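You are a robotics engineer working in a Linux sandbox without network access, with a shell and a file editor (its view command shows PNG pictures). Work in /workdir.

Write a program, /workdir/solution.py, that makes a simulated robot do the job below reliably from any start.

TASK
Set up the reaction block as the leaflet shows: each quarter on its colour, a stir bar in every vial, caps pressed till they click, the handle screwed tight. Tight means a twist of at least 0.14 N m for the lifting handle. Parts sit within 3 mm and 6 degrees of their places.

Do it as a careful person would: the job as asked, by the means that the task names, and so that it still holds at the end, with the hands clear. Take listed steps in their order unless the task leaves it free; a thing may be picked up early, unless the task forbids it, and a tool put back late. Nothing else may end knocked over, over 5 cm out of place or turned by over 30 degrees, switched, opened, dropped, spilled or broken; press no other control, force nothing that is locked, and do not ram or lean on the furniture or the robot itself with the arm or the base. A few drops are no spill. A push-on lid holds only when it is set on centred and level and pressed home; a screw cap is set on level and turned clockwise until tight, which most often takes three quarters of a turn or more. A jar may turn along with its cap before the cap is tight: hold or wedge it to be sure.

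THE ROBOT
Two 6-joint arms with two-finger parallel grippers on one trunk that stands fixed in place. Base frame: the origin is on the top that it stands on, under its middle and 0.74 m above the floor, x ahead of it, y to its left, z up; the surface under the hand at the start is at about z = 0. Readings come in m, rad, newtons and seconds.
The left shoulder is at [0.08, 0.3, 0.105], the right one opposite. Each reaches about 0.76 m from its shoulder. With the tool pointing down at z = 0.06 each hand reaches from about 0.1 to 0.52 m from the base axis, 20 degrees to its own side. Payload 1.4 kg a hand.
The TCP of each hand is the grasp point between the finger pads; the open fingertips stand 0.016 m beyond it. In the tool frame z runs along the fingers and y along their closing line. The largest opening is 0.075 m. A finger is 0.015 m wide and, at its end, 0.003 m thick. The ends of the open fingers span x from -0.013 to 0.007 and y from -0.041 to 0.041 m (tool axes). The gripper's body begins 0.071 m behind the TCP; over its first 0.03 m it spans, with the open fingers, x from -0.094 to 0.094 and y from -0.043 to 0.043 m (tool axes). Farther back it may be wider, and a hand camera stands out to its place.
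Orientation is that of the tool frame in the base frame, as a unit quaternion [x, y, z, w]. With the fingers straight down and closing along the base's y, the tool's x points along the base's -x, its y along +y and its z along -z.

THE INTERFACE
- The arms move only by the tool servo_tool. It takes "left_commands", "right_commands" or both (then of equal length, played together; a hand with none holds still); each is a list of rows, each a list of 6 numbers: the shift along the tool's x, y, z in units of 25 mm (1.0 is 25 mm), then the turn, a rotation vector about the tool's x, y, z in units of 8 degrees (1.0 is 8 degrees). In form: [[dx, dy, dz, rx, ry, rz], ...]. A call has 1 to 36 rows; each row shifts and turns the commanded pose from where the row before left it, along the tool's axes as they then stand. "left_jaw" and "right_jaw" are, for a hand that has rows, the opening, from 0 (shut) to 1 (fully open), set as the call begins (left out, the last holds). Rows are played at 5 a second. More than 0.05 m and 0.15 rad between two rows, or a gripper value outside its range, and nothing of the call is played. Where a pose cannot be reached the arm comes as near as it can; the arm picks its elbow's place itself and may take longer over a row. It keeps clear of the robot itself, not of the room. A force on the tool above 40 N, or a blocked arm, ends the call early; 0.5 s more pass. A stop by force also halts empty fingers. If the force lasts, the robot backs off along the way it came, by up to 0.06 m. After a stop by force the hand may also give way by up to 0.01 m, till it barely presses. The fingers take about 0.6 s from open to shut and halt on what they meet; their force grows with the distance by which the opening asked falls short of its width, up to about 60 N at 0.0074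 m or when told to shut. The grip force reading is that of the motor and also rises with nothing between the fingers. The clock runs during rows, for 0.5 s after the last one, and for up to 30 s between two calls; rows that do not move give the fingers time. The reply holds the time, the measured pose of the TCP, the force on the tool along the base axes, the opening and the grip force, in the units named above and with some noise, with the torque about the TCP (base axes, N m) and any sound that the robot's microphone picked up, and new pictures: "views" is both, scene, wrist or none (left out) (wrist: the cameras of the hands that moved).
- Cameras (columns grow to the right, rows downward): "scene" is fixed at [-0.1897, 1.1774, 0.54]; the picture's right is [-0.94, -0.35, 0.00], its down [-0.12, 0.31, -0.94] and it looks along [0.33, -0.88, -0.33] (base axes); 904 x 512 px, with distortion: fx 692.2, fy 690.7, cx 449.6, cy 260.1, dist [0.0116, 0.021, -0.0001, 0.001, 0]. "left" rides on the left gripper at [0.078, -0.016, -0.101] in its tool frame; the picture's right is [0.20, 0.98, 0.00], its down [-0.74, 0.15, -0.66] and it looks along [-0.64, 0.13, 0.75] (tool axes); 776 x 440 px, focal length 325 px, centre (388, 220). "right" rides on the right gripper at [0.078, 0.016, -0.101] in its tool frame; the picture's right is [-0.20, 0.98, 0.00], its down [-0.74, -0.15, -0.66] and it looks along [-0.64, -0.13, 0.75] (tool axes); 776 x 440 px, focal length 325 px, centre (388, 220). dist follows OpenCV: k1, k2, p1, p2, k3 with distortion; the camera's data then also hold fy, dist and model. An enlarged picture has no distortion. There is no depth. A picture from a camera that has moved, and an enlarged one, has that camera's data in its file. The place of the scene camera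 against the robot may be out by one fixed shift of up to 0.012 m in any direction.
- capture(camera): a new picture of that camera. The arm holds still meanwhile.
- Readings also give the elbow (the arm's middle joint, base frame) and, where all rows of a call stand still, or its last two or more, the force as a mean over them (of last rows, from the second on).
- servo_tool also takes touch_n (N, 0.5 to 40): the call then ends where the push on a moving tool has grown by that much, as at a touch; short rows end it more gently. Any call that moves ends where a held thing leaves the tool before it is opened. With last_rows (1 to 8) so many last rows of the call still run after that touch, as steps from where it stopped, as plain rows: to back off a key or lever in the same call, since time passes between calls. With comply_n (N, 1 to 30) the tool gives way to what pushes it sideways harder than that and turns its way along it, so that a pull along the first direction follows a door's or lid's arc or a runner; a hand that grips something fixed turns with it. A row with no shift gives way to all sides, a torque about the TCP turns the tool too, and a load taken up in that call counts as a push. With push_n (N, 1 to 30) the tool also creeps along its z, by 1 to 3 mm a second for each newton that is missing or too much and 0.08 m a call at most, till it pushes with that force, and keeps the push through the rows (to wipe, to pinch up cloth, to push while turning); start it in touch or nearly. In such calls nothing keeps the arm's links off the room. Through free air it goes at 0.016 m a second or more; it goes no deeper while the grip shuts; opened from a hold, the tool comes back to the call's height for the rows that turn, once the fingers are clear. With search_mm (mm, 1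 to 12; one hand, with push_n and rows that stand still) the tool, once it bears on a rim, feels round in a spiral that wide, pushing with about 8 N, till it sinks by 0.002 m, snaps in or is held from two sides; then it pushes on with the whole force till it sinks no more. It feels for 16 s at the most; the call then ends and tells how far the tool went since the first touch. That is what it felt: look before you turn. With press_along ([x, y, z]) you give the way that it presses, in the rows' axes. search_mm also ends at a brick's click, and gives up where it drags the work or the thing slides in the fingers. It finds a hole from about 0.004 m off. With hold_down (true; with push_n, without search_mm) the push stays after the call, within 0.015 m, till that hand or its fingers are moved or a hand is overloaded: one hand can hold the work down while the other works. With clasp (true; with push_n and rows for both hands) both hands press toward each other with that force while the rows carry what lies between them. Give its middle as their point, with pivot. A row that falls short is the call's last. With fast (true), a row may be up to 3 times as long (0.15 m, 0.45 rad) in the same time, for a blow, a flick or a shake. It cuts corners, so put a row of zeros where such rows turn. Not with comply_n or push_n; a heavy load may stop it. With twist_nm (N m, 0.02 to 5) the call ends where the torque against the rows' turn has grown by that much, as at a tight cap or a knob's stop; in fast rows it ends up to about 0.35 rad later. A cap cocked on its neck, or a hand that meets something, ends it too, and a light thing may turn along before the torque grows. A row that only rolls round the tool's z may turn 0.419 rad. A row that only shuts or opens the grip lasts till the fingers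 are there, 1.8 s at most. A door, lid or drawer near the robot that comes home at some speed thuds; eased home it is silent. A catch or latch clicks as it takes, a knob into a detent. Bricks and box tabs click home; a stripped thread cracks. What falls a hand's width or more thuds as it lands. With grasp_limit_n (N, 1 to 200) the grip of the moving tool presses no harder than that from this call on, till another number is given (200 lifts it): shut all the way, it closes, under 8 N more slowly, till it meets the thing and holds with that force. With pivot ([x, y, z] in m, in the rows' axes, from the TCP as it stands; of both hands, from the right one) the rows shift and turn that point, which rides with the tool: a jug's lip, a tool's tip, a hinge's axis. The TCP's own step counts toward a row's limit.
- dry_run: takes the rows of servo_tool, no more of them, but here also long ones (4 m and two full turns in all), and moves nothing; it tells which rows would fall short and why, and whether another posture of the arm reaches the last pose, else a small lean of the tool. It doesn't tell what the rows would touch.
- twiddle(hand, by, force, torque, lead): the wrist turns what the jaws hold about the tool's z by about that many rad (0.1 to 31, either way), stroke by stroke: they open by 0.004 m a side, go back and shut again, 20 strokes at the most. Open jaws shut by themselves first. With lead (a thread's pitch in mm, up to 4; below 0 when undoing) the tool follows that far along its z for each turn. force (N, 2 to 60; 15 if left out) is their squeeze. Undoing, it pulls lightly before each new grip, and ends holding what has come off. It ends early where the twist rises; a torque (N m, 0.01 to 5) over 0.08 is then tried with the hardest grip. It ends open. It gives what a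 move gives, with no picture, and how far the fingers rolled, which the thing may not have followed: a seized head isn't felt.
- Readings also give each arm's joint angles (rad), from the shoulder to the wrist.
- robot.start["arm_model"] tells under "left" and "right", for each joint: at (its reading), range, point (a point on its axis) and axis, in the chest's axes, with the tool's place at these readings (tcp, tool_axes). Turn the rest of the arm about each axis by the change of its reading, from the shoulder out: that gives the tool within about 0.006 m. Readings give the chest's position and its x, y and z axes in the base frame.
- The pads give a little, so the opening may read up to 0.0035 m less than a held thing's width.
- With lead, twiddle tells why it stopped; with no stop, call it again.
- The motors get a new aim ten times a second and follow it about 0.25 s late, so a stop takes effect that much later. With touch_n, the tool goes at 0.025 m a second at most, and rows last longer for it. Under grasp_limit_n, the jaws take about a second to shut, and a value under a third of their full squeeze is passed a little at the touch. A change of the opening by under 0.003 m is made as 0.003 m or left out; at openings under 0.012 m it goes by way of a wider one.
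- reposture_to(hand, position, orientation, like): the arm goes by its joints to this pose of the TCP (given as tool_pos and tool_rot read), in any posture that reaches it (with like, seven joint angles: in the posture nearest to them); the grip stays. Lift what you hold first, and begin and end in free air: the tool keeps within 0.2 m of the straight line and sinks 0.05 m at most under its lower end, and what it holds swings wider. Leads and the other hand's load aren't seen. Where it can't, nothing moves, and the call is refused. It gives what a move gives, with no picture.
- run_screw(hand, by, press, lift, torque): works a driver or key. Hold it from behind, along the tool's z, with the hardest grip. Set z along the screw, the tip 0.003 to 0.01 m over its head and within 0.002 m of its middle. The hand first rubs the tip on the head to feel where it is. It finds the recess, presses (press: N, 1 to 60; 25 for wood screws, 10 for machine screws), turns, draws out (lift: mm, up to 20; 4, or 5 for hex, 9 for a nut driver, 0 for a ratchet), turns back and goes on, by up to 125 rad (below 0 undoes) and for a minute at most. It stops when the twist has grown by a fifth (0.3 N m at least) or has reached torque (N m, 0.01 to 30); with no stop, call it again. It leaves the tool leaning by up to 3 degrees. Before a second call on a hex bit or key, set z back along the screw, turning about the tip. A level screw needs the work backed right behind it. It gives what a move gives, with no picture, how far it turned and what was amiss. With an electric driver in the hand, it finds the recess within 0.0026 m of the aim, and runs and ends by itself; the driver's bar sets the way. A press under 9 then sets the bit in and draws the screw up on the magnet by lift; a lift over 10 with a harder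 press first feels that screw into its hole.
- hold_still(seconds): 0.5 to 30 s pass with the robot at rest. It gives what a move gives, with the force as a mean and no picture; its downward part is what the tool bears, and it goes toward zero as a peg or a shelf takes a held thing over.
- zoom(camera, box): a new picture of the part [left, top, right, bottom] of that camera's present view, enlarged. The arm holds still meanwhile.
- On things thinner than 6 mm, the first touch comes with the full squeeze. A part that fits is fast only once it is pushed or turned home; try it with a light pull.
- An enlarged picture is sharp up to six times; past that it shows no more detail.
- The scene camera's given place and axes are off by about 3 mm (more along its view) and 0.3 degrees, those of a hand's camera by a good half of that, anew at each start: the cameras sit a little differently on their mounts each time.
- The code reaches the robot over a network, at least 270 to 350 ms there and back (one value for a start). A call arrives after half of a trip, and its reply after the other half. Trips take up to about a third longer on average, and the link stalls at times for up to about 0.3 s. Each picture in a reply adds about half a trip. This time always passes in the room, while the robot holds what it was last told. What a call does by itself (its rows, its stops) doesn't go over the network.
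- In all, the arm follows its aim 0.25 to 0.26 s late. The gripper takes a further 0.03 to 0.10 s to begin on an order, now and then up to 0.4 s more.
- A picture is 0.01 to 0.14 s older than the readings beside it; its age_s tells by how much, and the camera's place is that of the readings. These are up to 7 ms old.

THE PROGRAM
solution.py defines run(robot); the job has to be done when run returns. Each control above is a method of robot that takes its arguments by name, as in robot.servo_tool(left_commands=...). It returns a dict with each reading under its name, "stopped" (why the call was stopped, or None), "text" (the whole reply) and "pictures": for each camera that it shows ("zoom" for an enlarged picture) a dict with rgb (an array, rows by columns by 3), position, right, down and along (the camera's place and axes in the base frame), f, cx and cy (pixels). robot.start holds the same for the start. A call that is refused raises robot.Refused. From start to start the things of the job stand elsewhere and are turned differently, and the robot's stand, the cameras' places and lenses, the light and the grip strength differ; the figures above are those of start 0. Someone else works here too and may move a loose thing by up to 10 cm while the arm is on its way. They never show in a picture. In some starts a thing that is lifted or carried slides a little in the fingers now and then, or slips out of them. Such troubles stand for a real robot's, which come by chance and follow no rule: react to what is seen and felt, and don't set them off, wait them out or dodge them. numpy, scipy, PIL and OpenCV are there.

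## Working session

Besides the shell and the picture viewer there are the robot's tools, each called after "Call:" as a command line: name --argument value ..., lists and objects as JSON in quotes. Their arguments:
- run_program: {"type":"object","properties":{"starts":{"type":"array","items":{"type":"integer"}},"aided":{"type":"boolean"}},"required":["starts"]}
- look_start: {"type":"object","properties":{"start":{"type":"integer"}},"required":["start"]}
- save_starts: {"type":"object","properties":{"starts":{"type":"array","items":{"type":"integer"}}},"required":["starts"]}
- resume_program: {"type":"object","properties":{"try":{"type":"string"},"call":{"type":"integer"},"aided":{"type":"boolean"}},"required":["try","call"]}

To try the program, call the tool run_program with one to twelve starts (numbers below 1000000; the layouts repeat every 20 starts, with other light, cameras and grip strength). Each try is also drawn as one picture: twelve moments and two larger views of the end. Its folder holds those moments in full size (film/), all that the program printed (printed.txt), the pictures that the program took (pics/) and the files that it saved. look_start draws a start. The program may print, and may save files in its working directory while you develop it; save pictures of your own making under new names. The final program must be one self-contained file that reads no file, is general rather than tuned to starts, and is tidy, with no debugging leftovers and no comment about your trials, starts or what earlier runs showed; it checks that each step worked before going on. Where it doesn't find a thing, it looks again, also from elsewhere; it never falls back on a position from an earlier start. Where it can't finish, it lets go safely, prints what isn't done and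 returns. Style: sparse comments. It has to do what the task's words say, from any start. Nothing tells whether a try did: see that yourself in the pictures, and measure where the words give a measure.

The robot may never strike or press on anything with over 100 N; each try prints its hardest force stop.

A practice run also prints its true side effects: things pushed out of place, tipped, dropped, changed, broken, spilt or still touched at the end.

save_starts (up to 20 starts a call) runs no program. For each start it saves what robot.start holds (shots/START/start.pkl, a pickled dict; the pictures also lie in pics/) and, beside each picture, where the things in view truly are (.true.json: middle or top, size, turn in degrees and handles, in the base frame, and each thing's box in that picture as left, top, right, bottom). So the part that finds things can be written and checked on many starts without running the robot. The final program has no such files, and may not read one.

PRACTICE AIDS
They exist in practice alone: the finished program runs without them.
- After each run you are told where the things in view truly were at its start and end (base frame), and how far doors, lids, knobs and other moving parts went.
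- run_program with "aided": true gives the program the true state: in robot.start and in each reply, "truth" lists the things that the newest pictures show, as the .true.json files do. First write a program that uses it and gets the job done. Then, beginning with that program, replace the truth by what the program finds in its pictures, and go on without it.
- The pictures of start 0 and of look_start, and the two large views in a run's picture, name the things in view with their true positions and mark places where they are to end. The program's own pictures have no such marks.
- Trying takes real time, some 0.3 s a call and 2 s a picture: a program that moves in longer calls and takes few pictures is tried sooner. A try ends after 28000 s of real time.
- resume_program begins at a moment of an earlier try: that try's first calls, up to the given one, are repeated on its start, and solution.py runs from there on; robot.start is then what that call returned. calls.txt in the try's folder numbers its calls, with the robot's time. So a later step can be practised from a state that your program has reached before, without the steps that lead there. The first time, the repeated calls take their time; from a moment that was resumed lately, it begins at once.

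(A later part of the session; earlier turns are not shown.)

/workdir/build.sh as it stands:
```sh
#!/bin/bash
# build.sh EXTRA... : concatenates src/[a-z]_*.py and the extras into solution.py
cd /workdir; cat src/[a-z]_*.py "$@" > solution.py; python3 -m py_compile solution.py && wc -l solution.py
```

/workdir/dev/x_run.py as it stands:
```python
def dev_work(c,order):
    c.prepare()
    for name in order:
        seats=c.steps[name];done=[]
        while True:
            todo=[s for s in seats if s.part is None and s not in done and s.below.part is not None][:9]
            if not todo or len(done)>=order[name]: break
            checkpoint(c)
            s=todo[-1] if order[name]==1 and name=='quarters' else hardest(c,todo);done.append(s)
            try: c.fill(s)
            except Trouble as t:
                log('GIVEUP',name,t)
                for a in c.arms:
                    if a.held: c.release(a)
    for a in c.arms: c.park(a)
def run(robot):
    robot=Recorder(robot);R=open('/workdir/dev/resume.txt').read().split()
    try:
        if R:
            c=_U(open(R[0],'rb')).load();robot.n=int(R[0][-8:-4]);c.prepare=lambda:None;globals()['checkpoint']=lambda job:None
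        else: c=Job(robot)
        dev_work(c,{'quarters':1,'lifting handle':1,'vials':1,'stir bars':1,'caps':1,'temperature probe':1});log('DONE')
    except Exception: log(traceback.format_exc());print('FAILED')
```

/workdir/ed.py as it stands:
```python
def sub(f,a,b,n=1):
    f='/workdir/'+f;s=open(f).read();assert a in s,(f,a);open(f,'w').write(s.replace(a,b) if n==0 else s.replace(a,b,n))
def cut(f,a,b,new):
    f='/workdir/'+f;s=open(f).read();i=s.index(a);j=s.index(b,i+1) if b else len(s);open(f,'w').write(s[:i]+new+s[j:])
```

```bash
cd /workdir && cat src/g_find.py src/i_plan.py
```

```text
def outlines(view, paint):
    mask = np.uint8((likeness(view.smooth, paint) > 0.5) & view.free)
    return [c[:, 0].astype(float) for c in cv2.findContours(mask, cv2.RETR_EXTERNAL, cv2.CHAIN_APPROX_NONE)[0] if len(c) >= 16]


def find_dots(view):
    """The holder's pose from three or four of its colour dots, with their places in its frame and in the picture."""
    options = []
    for paint, angle in QUADRANT.items():
        options.append([None])
        for outline in outlines(view, paint):
            P = np.float32(view.at_height(outline, FLOOR)[:, :2])
            centre, r = cv2.minEnclosingCircle(P)
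            if 0.009 < r < 0.02 and cv2.contourArea(P) > 0.45 * np.pi * r * r:
                options[-1].append((0.036 * np.exp(1j * (angle + np.pi / 4)), complex(*centre)))
    best = (0.009, None)
    for dots in itertools.product(*options):
        if sum(d is not None for d in dots) >= 3:
            own, seen = np.array([d for d in dots if d]).T
            spin, centre = np.polyfit(own, seen, 1)
            error = abs(own * spin + centre - seen).max() + 0.003 * (4 - len(own))
            if error < best[0] and 0.72 < abs(spin) < 1.35:
                own, seen = (np.c_[z.real, z.imag, [FLOOR] * len(z)] for z in (own, seen))
                best = error, (pose([centre.real, centre.imag, 0], about(2, np.angle(spin))), own, view.pixel(seen))
    return best[1]


def measure_camera(view, stirrer):
    """Places the view's camera against the holder, however far it was off. Tells whether that worked."""
    found = find_dots(view)
    if found is None:
        return False
    P, start = put(stirrer.T, found[1]), view.cam

    def misfit(x):
        view.place(nudged(start, x))
        return np.r_[(view.pixel(P) - found[2]).ravel() / (0.004 * view.f), x / np.repeat([0.02, 0.07], 3)]

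    view.place(nudged(start, least_squares(misfit, np.zeros(6), x_scale=0.01).x))
    for reach in (0.004, 0.0015):
        adjust([view], [stirrer], reach=reach, loose=(0.02, 0.1))
    return stirrer.match > 0.55 and stirrer.points > 80


def tones(rgb):
    """Lightness, warmth and greenness, on scales on which a change of light is a mere shift."""
    logs = np.log(np.asarray(rgb, np.float32) + 6)
    return logs @ np.array([[0.3, 1, -0.5], [0.5, 0, 1], [0.2, -1, -0.5]], np.float32)


def paint_map(view, paint):
    if paint in HUES:
        return likeness(view.smooth, paint)
    light, warmth, green = np.moveaxis(tones(view.smooth), -1, 0)
    tint = abs(warmth) + abs(green)
    usual = np.median(light[view.free])
    if paint == "black":
        return ramp(light - usual, -0.45, -0.85) * ramp(tint, 0.45, 0.3)
    pale = light - 1.2 * tint
    k = int(view.f * (0.06 if paint == "label" else 0.17)) | 1
    return ramp(cv2.morphologyEx(pale, cv2.MORPH_TOPHAT, np.ones((k, k), np.uint8)), 0.1, 0.4) * ramp(tint, 0.3, 0.18)


def hulls(part):
    if isinstance(part.shape, Stirrer):
        bodies = [grid((-0.125, 0.081), (-0.08, 0.08), (0, 0.045)), barrel(0.07, [EZ * 0.05, EZ * RIM])]
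    elif isinstance(part.shape, Ring):
        P = np.stack([spots(r, z, 16) for r in (Ring.inner, Ring.outer + 0.001) for z in (0, Ring.height)], 1)
        bodies = np.concatenate([P, np.roll(P, 1, 0)], 1)
    else:
        bodies = [skin(part.shape)]
    return [put(part.T, P) for P in bodies]


def floor_map(view, parts):
    """The pixels that neither the hand nor one of these parts takes up."""
    return view.free & ~view.cover(P for part in parts for P in hulls(part))


def sight(view, known, paint):
    """Where a paint may be looked for, where it is seen, and what speaks against a part's border."""
    floor, like = floor_map(view, known), paint_map(view, paint)
    if paint == "orange":
        floor |= (like > 0.5) & floor_map(view, [p for p in known if p.shape.paint == paint])
    return view, floor, like, like + 3 * ramp(hsv(view.smooth)[..., 1], 0.45, 0.6) if paint == "label" else like


def shown(view, P):
    uv = view.pixel(P)
    return np.flatnonzero((norm(P - view.eye) < 0.5) & view.inside(uv, -0.06 * view.f))


def paint_scores(shape, poses, sights, quick=False):
    inner, outer = shape.stencil()
    inner, sums = inner[::max(1, len(inner) // 4)] if quick else inner, np.zeros((4, len(poses)))
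    for view, floor, like, against in sights:
        i = shown(view, put(poses, shape.middle[None])[:, 0])
        weight = (0.25 / norm(poses[i, :3, 3] - view.eye)) ** 2
        uv = view.pixel(put(poses[i], inner))
        ok = view.inside(uv) & view.pick(floor, uv)
        sums[:2, i] += weight * [(view.pick(like, uv) * ok).mean(1), ok.mean(1)]
        if not quick:
            uv, low = (view.pixel(put(poses[i], outer - EZ * z)) for z in (0, shape.drop))
            ok = view.inside(uv) & view.inside(low) & view.pick(floor, uv) & view.pick(floor, low)
            sums[2:, i] += weight * [(np.minimum(view.pick(against, uv), view.pick(against, low)) * ok).mean(1), ok.mean(1)]
    return (sums[0] / (sums[1] + 0.15) - (0 if quick else (sums[2] + 0.1) / (sums[3] + 0.2)))


def glass_map(view, floor):
    """Glass is a little greener than any blend of table, board and paper. Strong colours tell nothing."""
    light, warmth, green = np.moveaxis(tones(cv2.GaussianBlur(np.float32(view.smooth), (0, 0), view.f / 270)), -1, 0)
    green = green - 0.14 * warmth + 0.014 * light
    plain = floor & (abs(warmth) < 0.5) & (light > 3.7)
    green -= np.median(green[plain]) if plain.any() else 0
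    plain &= (green > -0.035) & (green < 0.075)
    coarse = np.uint8(np.where(plain, green, 0)[::4, ::4] * 1000 + 100.5)
    usual = cv2.resize(cv2.medianBlur(coarse, int(view.f / 12) | 1), light.shape[::-1]) / np.float32(1000) - 0.1
    known = cv2.erode(np.uint8(plain), np.ones((5, 5)))
    return np.stack([ramp(green - usual, 0.003, 0.018) * known, known, light], -1)


VIAL_BODY = np.vstack([heading(np.array([-0.6, 0, 0.6])) * 0.012 + EZ * z for z in (0.008, 0.016, 0.024, 0.032, 0.056)])
VIAL_BESIDE = np.vstack([grid([0], (-0.018, 0.018), (0.006, 0.018, 0.03, 0.044, 0.056)), grid([-0.015], (-0.006, 0.006), [0.068]),
                         grid([0.015], (-0.006, 0.006), [-0.006])])
VIAL_BAND = np.vstack([heading(np.array([-0.6, 0, 0.6])) * 0.0138 + EZ * z for z in (0.043, 0.032, 0.054)])


def vial_scores(shape, poses, sights, quick=False):
    sums = np.zeros((6, len(poses)))
    for view, glass in sights:
        i = shown(view, put(poses, shape.middle[None])[:, 0])
        way, axis = unit(view.eye - poses[i, :3, 3]), poses[i, :3, 2]
        side = unit(np.cross(axis, way))
        facing = pose(poses[i, :3, 3], np.stack([np.cross(side, axis), side, axis], -1))
        steep = (way * axis).sum(1)
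        flipped = facing @ pose(R=about(2, np.pi * (steep < 0)))
        weight = (0.25 / norm(poses[i, :3, 3] - view.eye)) ** 2 * ramp(abs(steep), 1, 0.8)

        def read(frames, P):
            uv = view.pixel(put(frames, P))
            return view.pick(glass, uv) * view.inside(uv)[..., None]

        sums[:2, i] += weight * read(facing, VIAL_BODY[[4, 10]] if quick else VIAL_BODY)[..., :2].mean(1).T
        if not quick:
            sums[2:4, i] += weight * read(flipped, VIAL_BESIDE)[..., :2].mean(1).T
            band = read(facing, VIAL_BAND).reshape(-1, 3, 3, 3)
            step = band[:, :1, :, 2] - band[:, 1:, :, 2]
            weight = weight * band[..., 1].mean((1, 2)) ** 2 
            sums[4:, i] += weight * [np.clip(step.min(1) * 5, -0.5, 1).mean(1), np.ones(len(i))]
    return sums[0] / (sums[1] + 0.4) - sums[2] / (sums[3] + 0.1) + 0.4 * sums[4] / (sums[5] + 0.3)


def find_leaflet(views, stirrer):
    """The longest straight border between the table and something paler behind the stirrer."""
    P = grid(np.arange(0.08, 0.4, 0.003) + stirrer.T[0, 3], np.arange(-0.62, 0.62, 0.006), [0])
    sums = np.zeros((2, len(P)), np.float32)
    for view in views:
        floor = floor_map(view, [stirrer])
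        near, far = view.pixel(P - EX * 0.007), view.pixel(P + [0.004, 0, 0.006])
        ok = view.open_at(near) & view.open_at(far) & view.pick(floor, near) & (norm(P - view.eye) < 0.5)
        step = tones(view.pick(view.smooth, far[ok])) - tones(view.pick(view.smooth, near[ok]))
        sums[:, ok] += [ramp(step[:, 1], -0.04, -0.12) * ramp(step[:, 0], -0.15, 0), np.ones(len(step))]
    rows = len(np.unique(P[:, 0]))
    border, best = (sums[0] / (sums[1] + 0.3)).reshape(rows, -1), (0.25, None)
    for slope in np.arange(-0.2, 0.21, 0.015):
        kernel = np.zeros((41, 71), np.float32)
        kernel[np.round(20 - 2 * slope * np.arange(-35, 36)).astype(int), np.arange(71)] = 1 / 71
        score = cv2.filter2D(border, -1, kernel, borderType=cv2.BORDER_CONSTANT).ravel()
        if score.max() > best[0]:
            best = score.max(), Part(Leaflet(), pose(P[score.argmax()], about(2, slope)))
    return best[1]


def level_map(views, known):
    """For each cell of the floor grid: how far round it table or board is bare, and its height."""
    sums = np.zeros((3, len(FLOOR_GRID)))
    for view in views:
        i = shown(view, FLOOR_GRID)
        uv = view.pixel(FLOOR_GRID[i] + 0.003 * EZ)
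        light, warmth, green = np.moveaxis(tones(view.smooth), -1, 0)
        usual = cv2.medianBlur(np.uint8(light * 40), int(view.f / 12) | 1) / 40
        rough = (abs(light - usual) > 0.22) | (abs(warmth) > 0.55) | (abs(green) > 0.12) | (light < 3.4)
        weight = (view.inside(uv) & view.pick(floor_map(view, known), uv)) * (0.25 / norm(FLOOR_GRID[i] - view.eye)) ** 4
        sums[:, i] += weight * [view.pick(warmth, uv), view.pick(rough, uv), np.ones(len(i))]
    sheet = lambda a: a.reshape(len(np.unique(FLOOR_GRID[:, 0])), -1)
    away = lambda cells: cv2.distanceTransform(np.pad(np.uint8(~sheet(cells)), 1), cv2.DIST_L2, 5)[1:-1, 1:-1].ravel() * 0.004
    seen, (warmth, rough) = sums[2] > 0.02, sums[:2] / (sums[2] + 1e-9)
    barred = (seen & (rough > 0.4)) | (away(seen) > 0.035)
    warm = warmth > np.percentile(warmth[seen & ~barred], [12, 80]).mean()
    warm = away(seen & warm) < away(seen & ~warm)
    table, board = away(barred | ~warm), away(barred | warm)
    return np.maximum(table, board), 0.006 * (board > table)


def peaks(poses, scores, shape, least, most):
    ends = put(poses, shape.middle + np.outer((-1, 1), EX) * (0.02 if isinstance(shape, Quarter) else 0))
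    out = []
    while len(out) < most and len(scores) and scores.max() > least:
        k = scores.argmax()
        out.append((scores[k], poses[k]))
        scores = np.where(norm(ends - ends[k]).max(1) < np.clip(shape.bound, 0.016, 0.022 if shape.opaque else 0.03), -9, scores)
    return out


def guesses(shape, views, known, places):
    """Likely poses of such a part, with its middle over one of the places."""
    turned = lambda poses, turns: (poses[:, None] @ turns).reshape(-1, 4, 4)
    if isinstance(shape, Vial):
        sights = [(v, glass_map(v, floor_map(v, known))) for v in views]
        low = places[vial_scores(shape, pose(places - 0.006 * EZ - 0.01 * EX), sights, True) > 0.2]
        sets = pose(places), turned(pose(low), spins(12) @ pose([-0.02, 0, 0.012], about(1, np.pi / 2)))
        sets = [poses[vial_scores(shape, poses, sights, True) > 0.15] for poses in sets]
        return [peak for poses in sets for peak in peaks(poses, vial_scores(shape, poses, sights), shape, 0.22, 7)]
    sights = [sight(v, known, shape.paint) for v in views]
    poses = pose(places + EZ * (0.012 if isinstance(shape, Bar) else 0))
    poses = poses[paint_scores(shape, poses, sights, True) > 0.2]
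    if not shape.symmetric:
        poses = turned(poses, spins(20, 180) if isinstance(shape, Bar) else spins(6))
    return peaks(poses, paint_scores(shape, poses, sights), shape, 0.2, 2 * shape.count + (3 if isinstance(shape, Quarter) else 1))


def refine(part, views, known, reach=0.004):
    """Fits the part to the nearest views that show it, and leaves these as they were."""
    middle = put(part.T, part.shape.middle)
    views = sorted((v for v in views if v.open_at(v.pixel(middle))), key=lambda v: norm(v.eye - middle) / v.f)[:4]
    cameras = [v.cam for v in views]
    adjust(views, [part], [p for p in known if norm(p.T[:3, 3] - middle) < 0.25], reach, (0.001, 0.2 * DEG))
    for view, cam in zip(views, cameras):
        view.place(cam)


def overlap(a, b):
    return a.shape.distance(put(inv(a.T) @ b.T, skin(b.shape))).min() < -0.003 or norm(a.middle - b.middle) < 0.012


def detect(shape, views, known, places):
    """Parts of that shape that the views show, the surest first."""
    found, kept = [], []
    for score, T in guesses(shape, views, known, places):
        part = Part(shape, T)
        refine(part, views, known)
        part.score = score + part.match
        found.append(part)
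    for part in sorted(found, key=lambda p: -p.score):
        if part.match > 0.42 and part.score > shape.least and not any(overlap(other, part) for other in kept + known):
            kept.append(part)
    return kept


HOVER, RELAY = 0.04, 2.0
PAD = np.array([[FINGER_EDGE, -0.01], [FINGER_EDGE, 0.016], [-0.005, 0.016], [-0.027, -0.01]])
PAD = np.vstack([np.linspace(a, b, 40) for a, b in zip(PAD, PAD[1:])])


class Grip:
    """The tool's pose in a part's frame. Early is how far above its seat the part has to be let go."""

    def __init__(self, point, closing, tilt, pad, width, slack, cost, early=0.0, straight_up=False):
        R = about(2, closing - np.pi / 2) @ about(1, -tilt) @ np.diag([-1.0, 1, -1])
        self.T = pose(point - R @ [pad[0], 0, pad[1]], R)
        self.width, self.opening, self.early = width, width + 2 * slack, early
        self.cost = cost + 0.3 * min(abs(tilt / (30 * DEG)), 2.3) ** 2
        self.back = EZ if straight_up else -R[:, 2]

    def moved_to(self, T):
        grip = copy.copy(self)
        grip.T = T
        return grip


def round_grip(low, tilt, width, slack, cost=0.0, early=0.0):
    """Across the part's axis, with the pads reaching down to the height low."""
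    pad = 0.001 + 0.005 * np.clip(tilt / (25 * DEG), -1, 1), 0.016 - 0.01 * ramp(abs(tilt), 30 * DEG, 70 * DEG)
    return Grip(EZ * low, np.pi / 2, tilt, pad, width, slack, cost, early)


def wall_grip(way, flip, tilt, inner, outer, top, depth, slack, cost=0.0, early=0.0):
    """From above, with one finger in a round hole and the other outside its wall."""
    R = about(2, tilt)[:2, :2]
    across, down = (PAD @ R.T).T
    across = across[down > down.max() - depth]
    inner = np.sqrt(inner ** 2 - np.ptp(across) ** 2 / 4)
    pad = np.array([(across.min() + across.max()) / 2, down.max() - depth]) @ R
    return Grip(heading(np.array(way)) * (inner + outer) / 2 + EZ * top, way + flip * np.pi, tilt, pad, outer - inner, slack, cost, early, True)


@functools.lru_cache(None)
def grips(shape):
    tilts = lambda low, high: np.arange(low, high + 1, 7.5) * DEG
    if isinstance(shape, Ring):
        return [wall_grip(0.0, flip, t, shape.inner, shape.outer, shape.height, 0.015, 0.008, early=0.007) for flip in (0, 1) for t in tilts(0, 45)]
    if isinstance(shape, Quarter):
        return [wall_grip(way * DEG, flip, t, shape.bore, 0.024, shape.height, 0.015, 0.005, ramp(t, 15 * DEG, 0), 0 if way else 0.007)
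                for way in (0, 135, -135) for flip in (0, 1) for t in tilts(0, 45)]
    if isinstance(shape, Handle):
        return [round_grip(0.055, t, 0.028, 0.0075) for t in tilts(-30, 90)]
    if isinstance(shape, Probe):
        return [round_grip(0.077, t, 0.013, 0.008) for t in tilts(-30, 90)]
    if isinstance(shape, Vial):
        standing = [round_grip(low, t, 0.0272, 0.007, cost, max(0.0, 0.035 - low))
                    for low, cost in ((0.044, 0.15), (0.035, 0), (0.024, 0.8)) for t in tilts(-45, 60)]
        return standing + [Grip(EZ * 0.038, np.pi / 2, t, (0.001, reach), 0.0272, 0.007, cost)
                           for reach, cost in ((0.006, -0.5), (0.012, 0)) for t in np.r_[tilts(52.5, 135), -tilts(45, 135)]]
    if isinstance(shape, Cap):
        return [round_grip(0.0025, t, 0.0338, 0.006, 0.4 * (t / (20 * DEG) - 0.5) ** 2) for t in tilts(-37.5, 60)]
    return [Grip(-EZ * depth, np.pi / 2, t, (0.001 + 0.004 * np.clip(t / (25 * DEG), -1, 1), 0.016), 0.018, 0.005, cost)
            for depth, cost in ((0.0045, 0), (0.0022, 0.4)) for t in tilts(-37.5, 45)]


def alike(shape, T):
    """All poses in which the part looks the same as at T."""
    if not shape.symmetric:
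        return T @ spins(180 if isinstance(shape, Bar) else 360)
    if T[2, 2] > 0.5:
        return T @ spins(10)
    side = unit(np.cross(T[:3, 2], EZ))
    rolls = np.array([-30, -20, -10, 0, 10, 20, 30]) * DEG
    return pose(T[:3, 3], np.c_[np.cross(side, T[:3, 2]), side, T[:3, 2]]) @ pose(R=about(2, np.r_[rolls, rolls + np.pi]))


def underside(shape, T):
    low = put(T, skin(shape))[:, 2].min()
    return low - 0.008 if isinstance(shape, Bar) and low > 0.008 else low


class Station:
    """Where a part is taken or left: poses that are all as good, and how far it must rise to be free of the place."""

    def __init__(self, shape, poses, rise=0.03, final=False, skip=()):
        self.poses, self.rise, self.final, self.skip = poses, rise, final, skip
        self.floor = 0.0 if final else underside(shape, poses[0])


def rate(room, arm, part, station, options):
    """For each grip, the cost of its best use at the station, and the part's pose for that."""
    G, back = np.array([g.T for g in options]), np.array([g.back for g in options])
    opening, width, early = np.array([(g.opening, g.width, g.early * station.final) for g in options]).T
    tools = shifted(station.poses[:, None] @ G, early[:, None] * EZ)
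    back = back @ np.swapaxes(station.poses[:, :3, :3], 1, 2)
    up = np.broadcast_to((station.rise - early)[:, None] * EZ, back.shape)
    q = np.array([inverse(arm.base, shifted(tools, d)) for d in (0, back * HOVER / 2, back * HOVER, up / 2, up)])
    free = arm.leeway(q).min(0)
    tips = tools[..., 2, 3] - abs(tools[..., 2, 1]) * (opening / 2 + 0.003) + (tools[..., 2, [0, 2]] @ PAD[::13].T).min(-1)
    cost = ramp(free, 0.25, 0) ** 2 + 0.25 * abs(q[0, ..., 4]) + 0.1 * abs(q[0, ..., 5]) + 0.3 * ramp(q[2, ..., 2], 1.2, 0.75)
    cost[(free < 0) | (tips < station.floor + 0.0003) | (tools[..., 2, 2] > -0.25)] = np.inf
    cost[cost > np.sort(cost, 0)[min(13, len(cost) - 1)]] = np.inf
    clear = np.where(np.isfinite(cost), FAR, 0)
    for rows, gaps in (([0], opening), ([1, 2], opening), ([3, 4], width)):
        i, k = np.nonzero(clear > 0.001)
        if len(i):
            here = room.clearance(arm, q[rows][:, i, k], gaps[k], skip=(part, *station.skip), floor=station.floor - 0.012)
            low = room.lowest(arm, q[0, i, k], gaps[k]) - station.floor if rows == [0] else 1
            clear[i, k] = np.minimum(clear[i, k], here.min(0)) * (low > 0)
    cost += np.where(clear > 0.001, 2 * ramp(clear, 0.012, 0) ** 2, np.inf)
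    i, k = np.nonzero(np.isfinite(cost) & station.final)
    if len(i):
        eyes = (forward(arm.base, q[4, i, k]) @ arm.mount)[:, :3, 3]
        cost[i, k] += room.dimness(eyes, station.poses[i, :3, 3] + station.rise * EZ, (part, *station.skip))
    return cost.min(0), station.poses[cost.argmin(0)]


class Move:
    """One arm takes the part with one grip, at the pose seen as source, and leaves it at the station."""

    def __init__(self, cost, arm, grip, source, station):
        self.cost, self.arm, self.grip, self.source, self.station = cost, arm, grip, source, station


def rests(shape, spots, lying):
    """Stations at which a part can be left on the way."""
    if lying:
        poses = [pose(p) @ S @ pose([-shape.height / 2, 0, shape.outer], about(1, np.pi / 2)) for p in spots[:2] for S in spins(45)]
    elif shape.symmetric:
        poses = pose(spots)
    else:
        turns = spins(30, 180) @ pose(EZ * Bar.thick) if isinstance(shape, Bar) else spins(20)
        poses = [pose(p) @ S for p in spots[:3] for S in turns]
    return [Station(shape, alike(shape, T)) for T in poses]


def plan(room, parts, goal):
    """The first move of the cheapest way to bring one of the parts to the goal, if need be by putting it down between."""
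    shape = parts[0].shape
    options = grips(shape)
    own = np.tile([g.cost for g in options], 2)

    def costs(part, station):
        cost, poses = zip(*(rate(room, arm, part, station, options) for arm in room.arms))
        return np.concatenate(cost), np.concatenate(poses)

    takes = []
    for part in parts:
        cost, poses = costs(part, Station(shape, alike(shape, part.T), 0.036))
        takes.append((part, cost + own + part.shunned(room.arms, options, poses), poses))
    onward = [(costs(None, goal)[0], goal)]

    def best():
        total, part, k, poses, station = min((((cost + rest).min(), part, (cost + rest).argmin(), poses, station)
                                              for part, cost, poses in takes for rest, station in onward), key=lambda c: c[0])
        return part, Move(total, room.arms[k // len(options)], options[k % len(options)], poses[k], station)

    for lying in (False, True)[:1 + any(p.T[2, 2] < 0.5 for p in parts)]:
        if best()[1].cost < RELAY + 1 + 2 * lying * RELAY:
            break
        stops = [(costs(parts[0] if len(parts) == 1 else None, s)[0], s) for s in rests(shape, room.free_spots(parts), lying)]
        for _ in range(2):
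            onward += [(cost + RELAY + min((cost + own + rest).min() for rest, _ in onward), s) for cost, s in stops]
    return best()


def quadrant(colour):
    return pose(R=about(2, QUADRANT[colour] + np.pi / 4)) @ pose([PITCH_CIRCLE, 0, FLOOR])


class Seat:
    """Where a part belongs on the one below it, and how far above that the two first meet."""

    def __init__(self, shape, below, T, entry):
        self.shape, self.below, self.local, self.entry, self.part = shape, below, T, entry, None

    @property
    def T(self):
        return self.below.part.T @ self.local

    def confine(self):
        """Keeps its part upright and within the play that it has there."""
        off = inv(self.T) @ self.part.T
        shift = off[:3, 3] * [1, 1, 0]
        spin = 0 if self.shape.symmetric else np.clip(yaw_of(off), -1.5 * DEG, 1.5 * DEG)
        self.part.T = self.T @ pose(shift * self.shape.play / max(norm(shift), self.shape.play), about(2, spin))
        self.part.doubt = doubts(0.6 * self.shape.play, 0.3 * DEG, 0.7 * DEG, 0.0003)

    def station(self):
        poses = self.T @ spins(10) if isinstance(self.shape, Bar) else alike(self.shape, self.T)
        return Station(self.shape, poses, max(self.entry, 0.034 * isinstance(self.shape, Quarter)) + 0.006, True,
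                       [self.below.part] * isinstance(self.below.shape, Vial))


def leaflet_steps(stirrer):
    holder = Seat(stirrer.shape, None, None, 0)
    holder.part, vial, bar, cap, foot = stirrer, Vial(), Bar(), Cap(), Quarter.height - Quarter.depth
    quarters = [Seat(Quarter(colour), holder, quadrant(colour), RIM - FLOOR) for colour in QUADRANT]
    vials = [Seat(vial, below, pose(foot * EZ), Quarter.depth) for below in quarters]
    return {"insulating ring": [Seat(Ring(), holder, pose(PLATE * EZ), RIM - PLATE)],
            "quarters": quarters,
            "lifting handle": [Seat(Handle(), holder, pose(POST * EZ), STUD - POST)],
            "vials": vials,
            "stir bars": [Seat(bar, below, pose((Vial.height + 0.0085) * EZ), 0.0) for below in vials],
            "caps": [Seat(cap, below, pose((Vial.height - 0.0078) * EZ), 0.0078) for below in vials],
            "temperature probe": [Seat(Probe(), quarters[3], pose([*Quarter.socket, foot]), Quarter.depth)]}


def hardest(room, seats):
    """The seat that would be hardest to get at once the others are taken."""
    def cost(seat):
        room.fixtures, fixtures = room.fixtures + [Part(s.shape, s.T) for s in seats if s is not seat], room.fixtures
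        options, station = grips(seat.shape), seat.station()
        costs = [(rate(room, arm, None, station, options)[0] + [g.cost for g in options]).min() for arm in room.arms]
        room.fixtures = fixtures
        return min(costs[0] + RELAY * (side < 0), costs[1] + RELAY * (side > 0))

    side = sum(p.T[1, 3] for p in room.parts if type(p.shape) is type(seats[0].shape) and not p.seat)
    return seats[0] if len(seats) == 1 else max(seats, key=cost)
```

```bash
cd /workdir/dev && nproc && cat plan1.py && cat find1.py && (time timeout 500 python3 find1.py 2>&1 | tail -30 | cut -c1-220)
```

```text
2
from data import *
import time
def world(s):
    c,truth,G=data(s);lf,keep=pickle.load(open(rundir(s)+'/found.pkl','rb'));c.parts.append(Part(Leaflet(),lf));c.ground=.012;c.steps=S=leaflet_steps(c.stirrer);L=list(S.values())
    KINDS=dict([('ring',L[0][0].shape),*[(x.shape.paint+' q',x.shape) for x in L[1]],('handle',L[2][0].shape),('cap',L[5][0].shape),('probe',L[6][0].shape),('glass',L[3][0].shape),('bar',L[4][0].shape)])
    P=[Part(KINDS[n],T) for n,T in keep];c.parts+=P;c.level=level_map(c.views,[c.stirrer]+[p for p in P if p.shape.paint!="label"]);return c,P
if __name__=='__main__':
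  for s in map(int,sys.argv[1:]):
    c,P=world(s);out='%2d'%s;t0=time.time()
    for nm,seats in list(c.steps.items())[:int(os.environ.get("N",9))]:
        seats=list(seats);out+=' |'+nm.split()[-1][:2]
        while seats:
            seat=hardest(c,seats);seats.remove(seat);goal=seat.station();cand=[p for p in P if p.shape is seat.shape and not p.seat];out+=' '
            for k in range(4):
                p,m=plan(c,cand,goal);cand=[p]
                if not np.isfinite(m.cost): out+='INF';break
                arm=m.arm;out+=arm.name[0]+('%.1f'%m.cost if k==0 else '')
                park=stance(arm,*PARK);g=m.grip;T=m.source@g.T
                if c.route(arm,inverse(arm.base,shifted(T,m.source[:3,:3]@g.back*HOVER)),g.opening,park) is None: out+='!a'
                D=rate(c,arm,p,m.station,[g])[1][0];c.parts.remove(p);arm.held=p;p.local=inv(g.T)
                if c.route(arm,inverse(arm.base,shifted(D@g.T,m.station.rise*EZ)),g.width,inverse(arm.base,shifted(T,.036*EZ))) is None: out+='!b'
                arm.held=None;c.parts.append(p);p.T=D
                if m.station is goal: break
            p.T=goal.poses[0] if nm!='stir bars' else shifted(goal.poses[0],-.063*EZ);p.seat=seat;seat.part=p
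    print(out,'t%.0f'%(time.time()-t0),flush=True)
from data import *
import time
KINDS=[('ring',Ring()),*[(c+' q',Quarter(c)) for c in QUADRANT],('handle',Handle()),('cap',Cap()),('probe',Probe()),('glass',Vial()),('bar',Bar())]
for s in (map(int,sys.argv[1:]) if sys.argv[1:] else range(20)):
    c,truth,G=data(s)
    t0=time.time();lf=find_leaflet(c.views,c.stirrer)
    out='%2d '%s;known=[c.stirrer]
    c.parts.append(lf);keep=[]
    places=grid(np.arange(.1,.64,.004),np.arange(-.58,.66,.004),[.003]);places=places[c.distance(places[:,None]+EZ*.01,floor=-1)>.005]
    for nm,sh in KINDS:
        g=detect(sh,c.views,known,places);T=[t for t in truth if nm in t['name'] and 'board' not in t['name']]
        out+='|%s '%nm[:3];hit=set()
        for p in g[:sh.count+1]:
            d=[radius(p.middle-t['p']) for t in T]+[9];k=int(np.argmin(d))
            ok=d[k]<.022 and k not in hit and (T[k]['tilt']>45)==(p.T[2,2]<.5)
            if ok: hit.add(k)
            out+=('%.0f/%.0f ' if ok else '(%.0f/%.0f) ')%(100*p.score,100*p.match)
        if len(hit)<len(T): out+='MISS '
        if len(T)<sh.count: out+='?%d '%(sh.count-len(T))
        known+=g[:sh.count];keep+=[(nm,p.T) for p in g[:sh.count]]
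    pickle.dump((lf.T,keep),open(rundir(s)+'/found.pkl','wb'))
    print(out,'t%.0f'%(time.time()-t0),flush=True)
 0 |rin 171/98 |yel 174/93 |gre 154/75 |blu 173/85 |red 167/87 |han 163/79 |cap 182/93 177/93 172/89 169/91 |pro 156/80 |gla 158/71 154/68 130/69 114/64 |bar 166/82 161/85 155/81 154/81  t12
 1 |rin 170/98 |yel 185/97 |gre 149/63 |blu 170/83 |red 171/85 |han 149/80 |cap 184/93 184/94 183/94 179/91 |pro 165/77 |gla 166/59 163/64 149/70 144/51 |bar 175/88 173/85 164/82 163/81  t13
 2 |rin 159/98 |yel 182/97 |gre 163/74 |blu 178/88 |red 181/92 |han (169/82) ?1 |cap (184/95) 182/95 (177/92) 173/94 ?2 |pro 167/80 |gla 173/70 157/56 151/64 145/57 |bar 170/83 169/89 167/87 166/85  t13
 3 |rin 175/99 |yel 171/83 |gre 160/70 |blu 170/80 |red 180/89 |han (142/67) ?1 |cap 181/92 172/89 (172/89) (150/63) ?2 |pro 137/79 |gla 159/57 157/72 153/62 123/66 |bar 171/84 160/78 160/83 152/83  t13
 4 |rin 177/99 |yel 182/94 |gre 147/57 |blu 178/87 |red 173/89 |han 158/74 |cap 186/97 185/95 182/95 182/94 |pro 151/70 |gla 173/76 156/64 152/63 111/56 |bar 179/90 175/91 173/85 172/86  t12
 5 |rin 166/99 |yel 173/92 |gre 159/70 |blu 171/83 |red 165/84 |han (165/80) ?1 |cap 182/94 (180/95) 180/94 (170/83) ?2 |pro 161/79 |gla 171/68 138/68 138/72 126/58 |bar 175/88 161/78 159/85 158/81  t12
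 6 |rin 152/98 |yel 175/87 |gre 165/75 |blu 174/87 |red 171/85 |han (149/75) ?1 |cap 186/96 185/97 183/93 167/82 |pro 161/79 |gla 175/80 150/71 120/75 107/64 |bar 178/92 176/89 168/83 161/83  t12
 7 |rin 162/99 |yel 174/89 |gre 165/76 |blu 169/81 |red 171/86 |han 167/84 |cap 186/96 184/95 184/94 166/83 |pro 169/80 |gla 153/62 149/68 149/63 146/63 |bar 177/91 176/90 174/86 173/86  t13
 8 |rin 166/97 |yel 179/94 |gre 161/72 |blu 177/88 |red 166/82 |han (145/64) ?1 |cap 187/96 181/92 167/86 162/87 |pro 163/80 |gla 148/61 143/64 139/67 116/61 |bar 165/87 159/84 151/85 143/77  t12
 9 |rin 169/99 |yel 177/91 |gre 161/71 |blu 176/87 |red 180/92 |han (170/86) ?1 |cap 186/95 179/91 178/91 172/92 |pro 159/74 |gla 153/56 139/55 138/55 134/55 |bar 174/89 174/86 166/81 160/81  t13
10 |rin 162/99 |yel 180/93 |gre 164/76 |blu 174/86 |red 171/85 |han 165/83 |cap 185/97 177/96 175/92 169/92 |pro 165/78 |gla 159/61 152/65 151/59 137/62 |bar 164/89 152/84 150/86 142/82  t12
11 |rin 172/99 |yel 174/86 |gre 155/66 |blu 181/93 |red 161/89 |han (169/85) ?1 |cap (187/95) 179/92 176/91 170/89 ?1 |pro 160/80 |gla 174/67 171/71 169/60 146/66 |bar 175/88 175/90 171/85 162/84  t13
12 |rin 160/98 |yel 179/90 |gre 165/76 |blu 178/90 |red 155/79 |han 145/77 |cap 185/95 183/94 177/89 167/84 |pro 162/81 |gla 169/66 161/59 142/59 121/56 |bar 179/90 178/89 171/84 169/85  t12
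13 |rin 157/99 |yel 178/96 |gre 163/75 |blu 180/94 |red 176/86 |han 163/84 |cap 183/94 182/92 174/94 129/58 |pro 161/78 |gla 181/76 163/62 161/75 158/72 |bar 178/92 172/86 168/84 165/88  t13
14 |rin 171/98 |yel 181/92 |gre 161/73 |blu 180/91 |red 176/92 |han (152/73) ?1 |cap (185/95) 185/96 (158/75) 148/61 ?2 |pro 157/79 |gla 169/68 158/68 155/70 138/57 |bar 177/87 173/90 170/84 164/85  t13
15 |rin 184/99 |yel 182/96 |gre 144/69 |blu 169/84 |red 173/88 |han (161/77) ?1 |cap (184/94) 180/92 170/83 (166/79) ?2 |pro 148/79 |gla 159/66 153/60 139/46 137/52 |bar 152/75 150/80 147/75 146/81  t13
16 |rin 149/98 |yel 173/90 |gre 157/68 |blu 176/88 |red 171/84 |han (157/75) ?1 |cap 187/95 179/95 (174/90) 168/92 ?1 |pro 169/80 |gla 166/63 164/57 157/56 154/57 |bar 178/90 167/84 164/83 163/88  t13
17 |rin 170/99 |yel 178/90 |gre 165/78 |blu 178/89 |red 186/96 |han 166/84 |cap 184/93 180/92 176/91 158/69 |pro 165/80 |gla 171/67 159/67 157/67 148/79 |bar 182/93 173/84 172/88 162/90  t12
18 |rin 152/97 |yel 180/94 |gre 150/60 |blu 178/90 |red 184/93 |han (157/73) ?1 |cap 181/91 178/94 169/80 133/59 |pro 168/79 |gla 150/64 147/56 147/70 136/58 |bar 167/84 167/83 165/85 162/86  t12
19 |rin 178/99 |yel 174/87 |gre 131/50 |blu 179/92 |red 169/84 |han (150/79) ?1 |cap 181/93 179/92 (158/70) 137/51 ?1 |pro 163/82 |gla 147/61 146/61 134/71 96/60 |bar 174/90 165/81 165/87 162/80  t12
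real	4m18.249s
user	4m17.454s
sys	0m5.110s
```

```bash
cd /workdir/dev && (time timeout 500 python3 plan1.py 0 2 5 2>&1 | tail -70 | cut -c1-200)
```

```text
 0 |ri l1.8 |qu l1.2 l2.3 l1.5 l3.8l |ha l0.5 |vi l1.7 r1.4 r0.9 r1.1 |ba l1.6 r1.5 r1.4 r1.1 |ca l0.9 r2.2 r2.1 r1.4 |pr r0.7 t33
 2 |ri l1.8 |qu l1.1 l1.7 l1.4 l1.4 |ha l0.5 |vi l2.1 l1.7 r1.8 r0.9 |ba l1.2 l1.2 r1.9 r1.2 |ca l1.7 l1.5 l1.0 r1.4 |pr l0.5 t30
 5 |ri l1.8 |qu l1.1 l1.3 l3.8l l3.9l |ha l0.7 |vi l2.4 r1.7 r1.6 r4.7l |ba l1.2 r1.9 r2.0 r1.0 |ca l2.7 r2.9l r2.5 r1.6 |pr r1.1 t38
real	1m42.746s
user	2m21.159s
sys	0m2.593s
```

```bash
cd /workdir && python3 - <<'E'
from ed import *
sub('dev/x_run.py',"{'quarters':1,'lifting handle':1,'vials':1,'stir bars':1,'caps':1,'temperature probe':1}","{'insulating ring':1,'quarters':4,'lifting handle':1,'vials':4,'stir bars':4,'caps':4,'temperature probe':1}")
E
./build.sh src/dbg.py dev/x_run.py; df -h /workdir | tail -1; du -sh runs
```

```text
2184 solution.py
/dev/vda        252G  3.6G   78G   5% /
1.9G	runs
```

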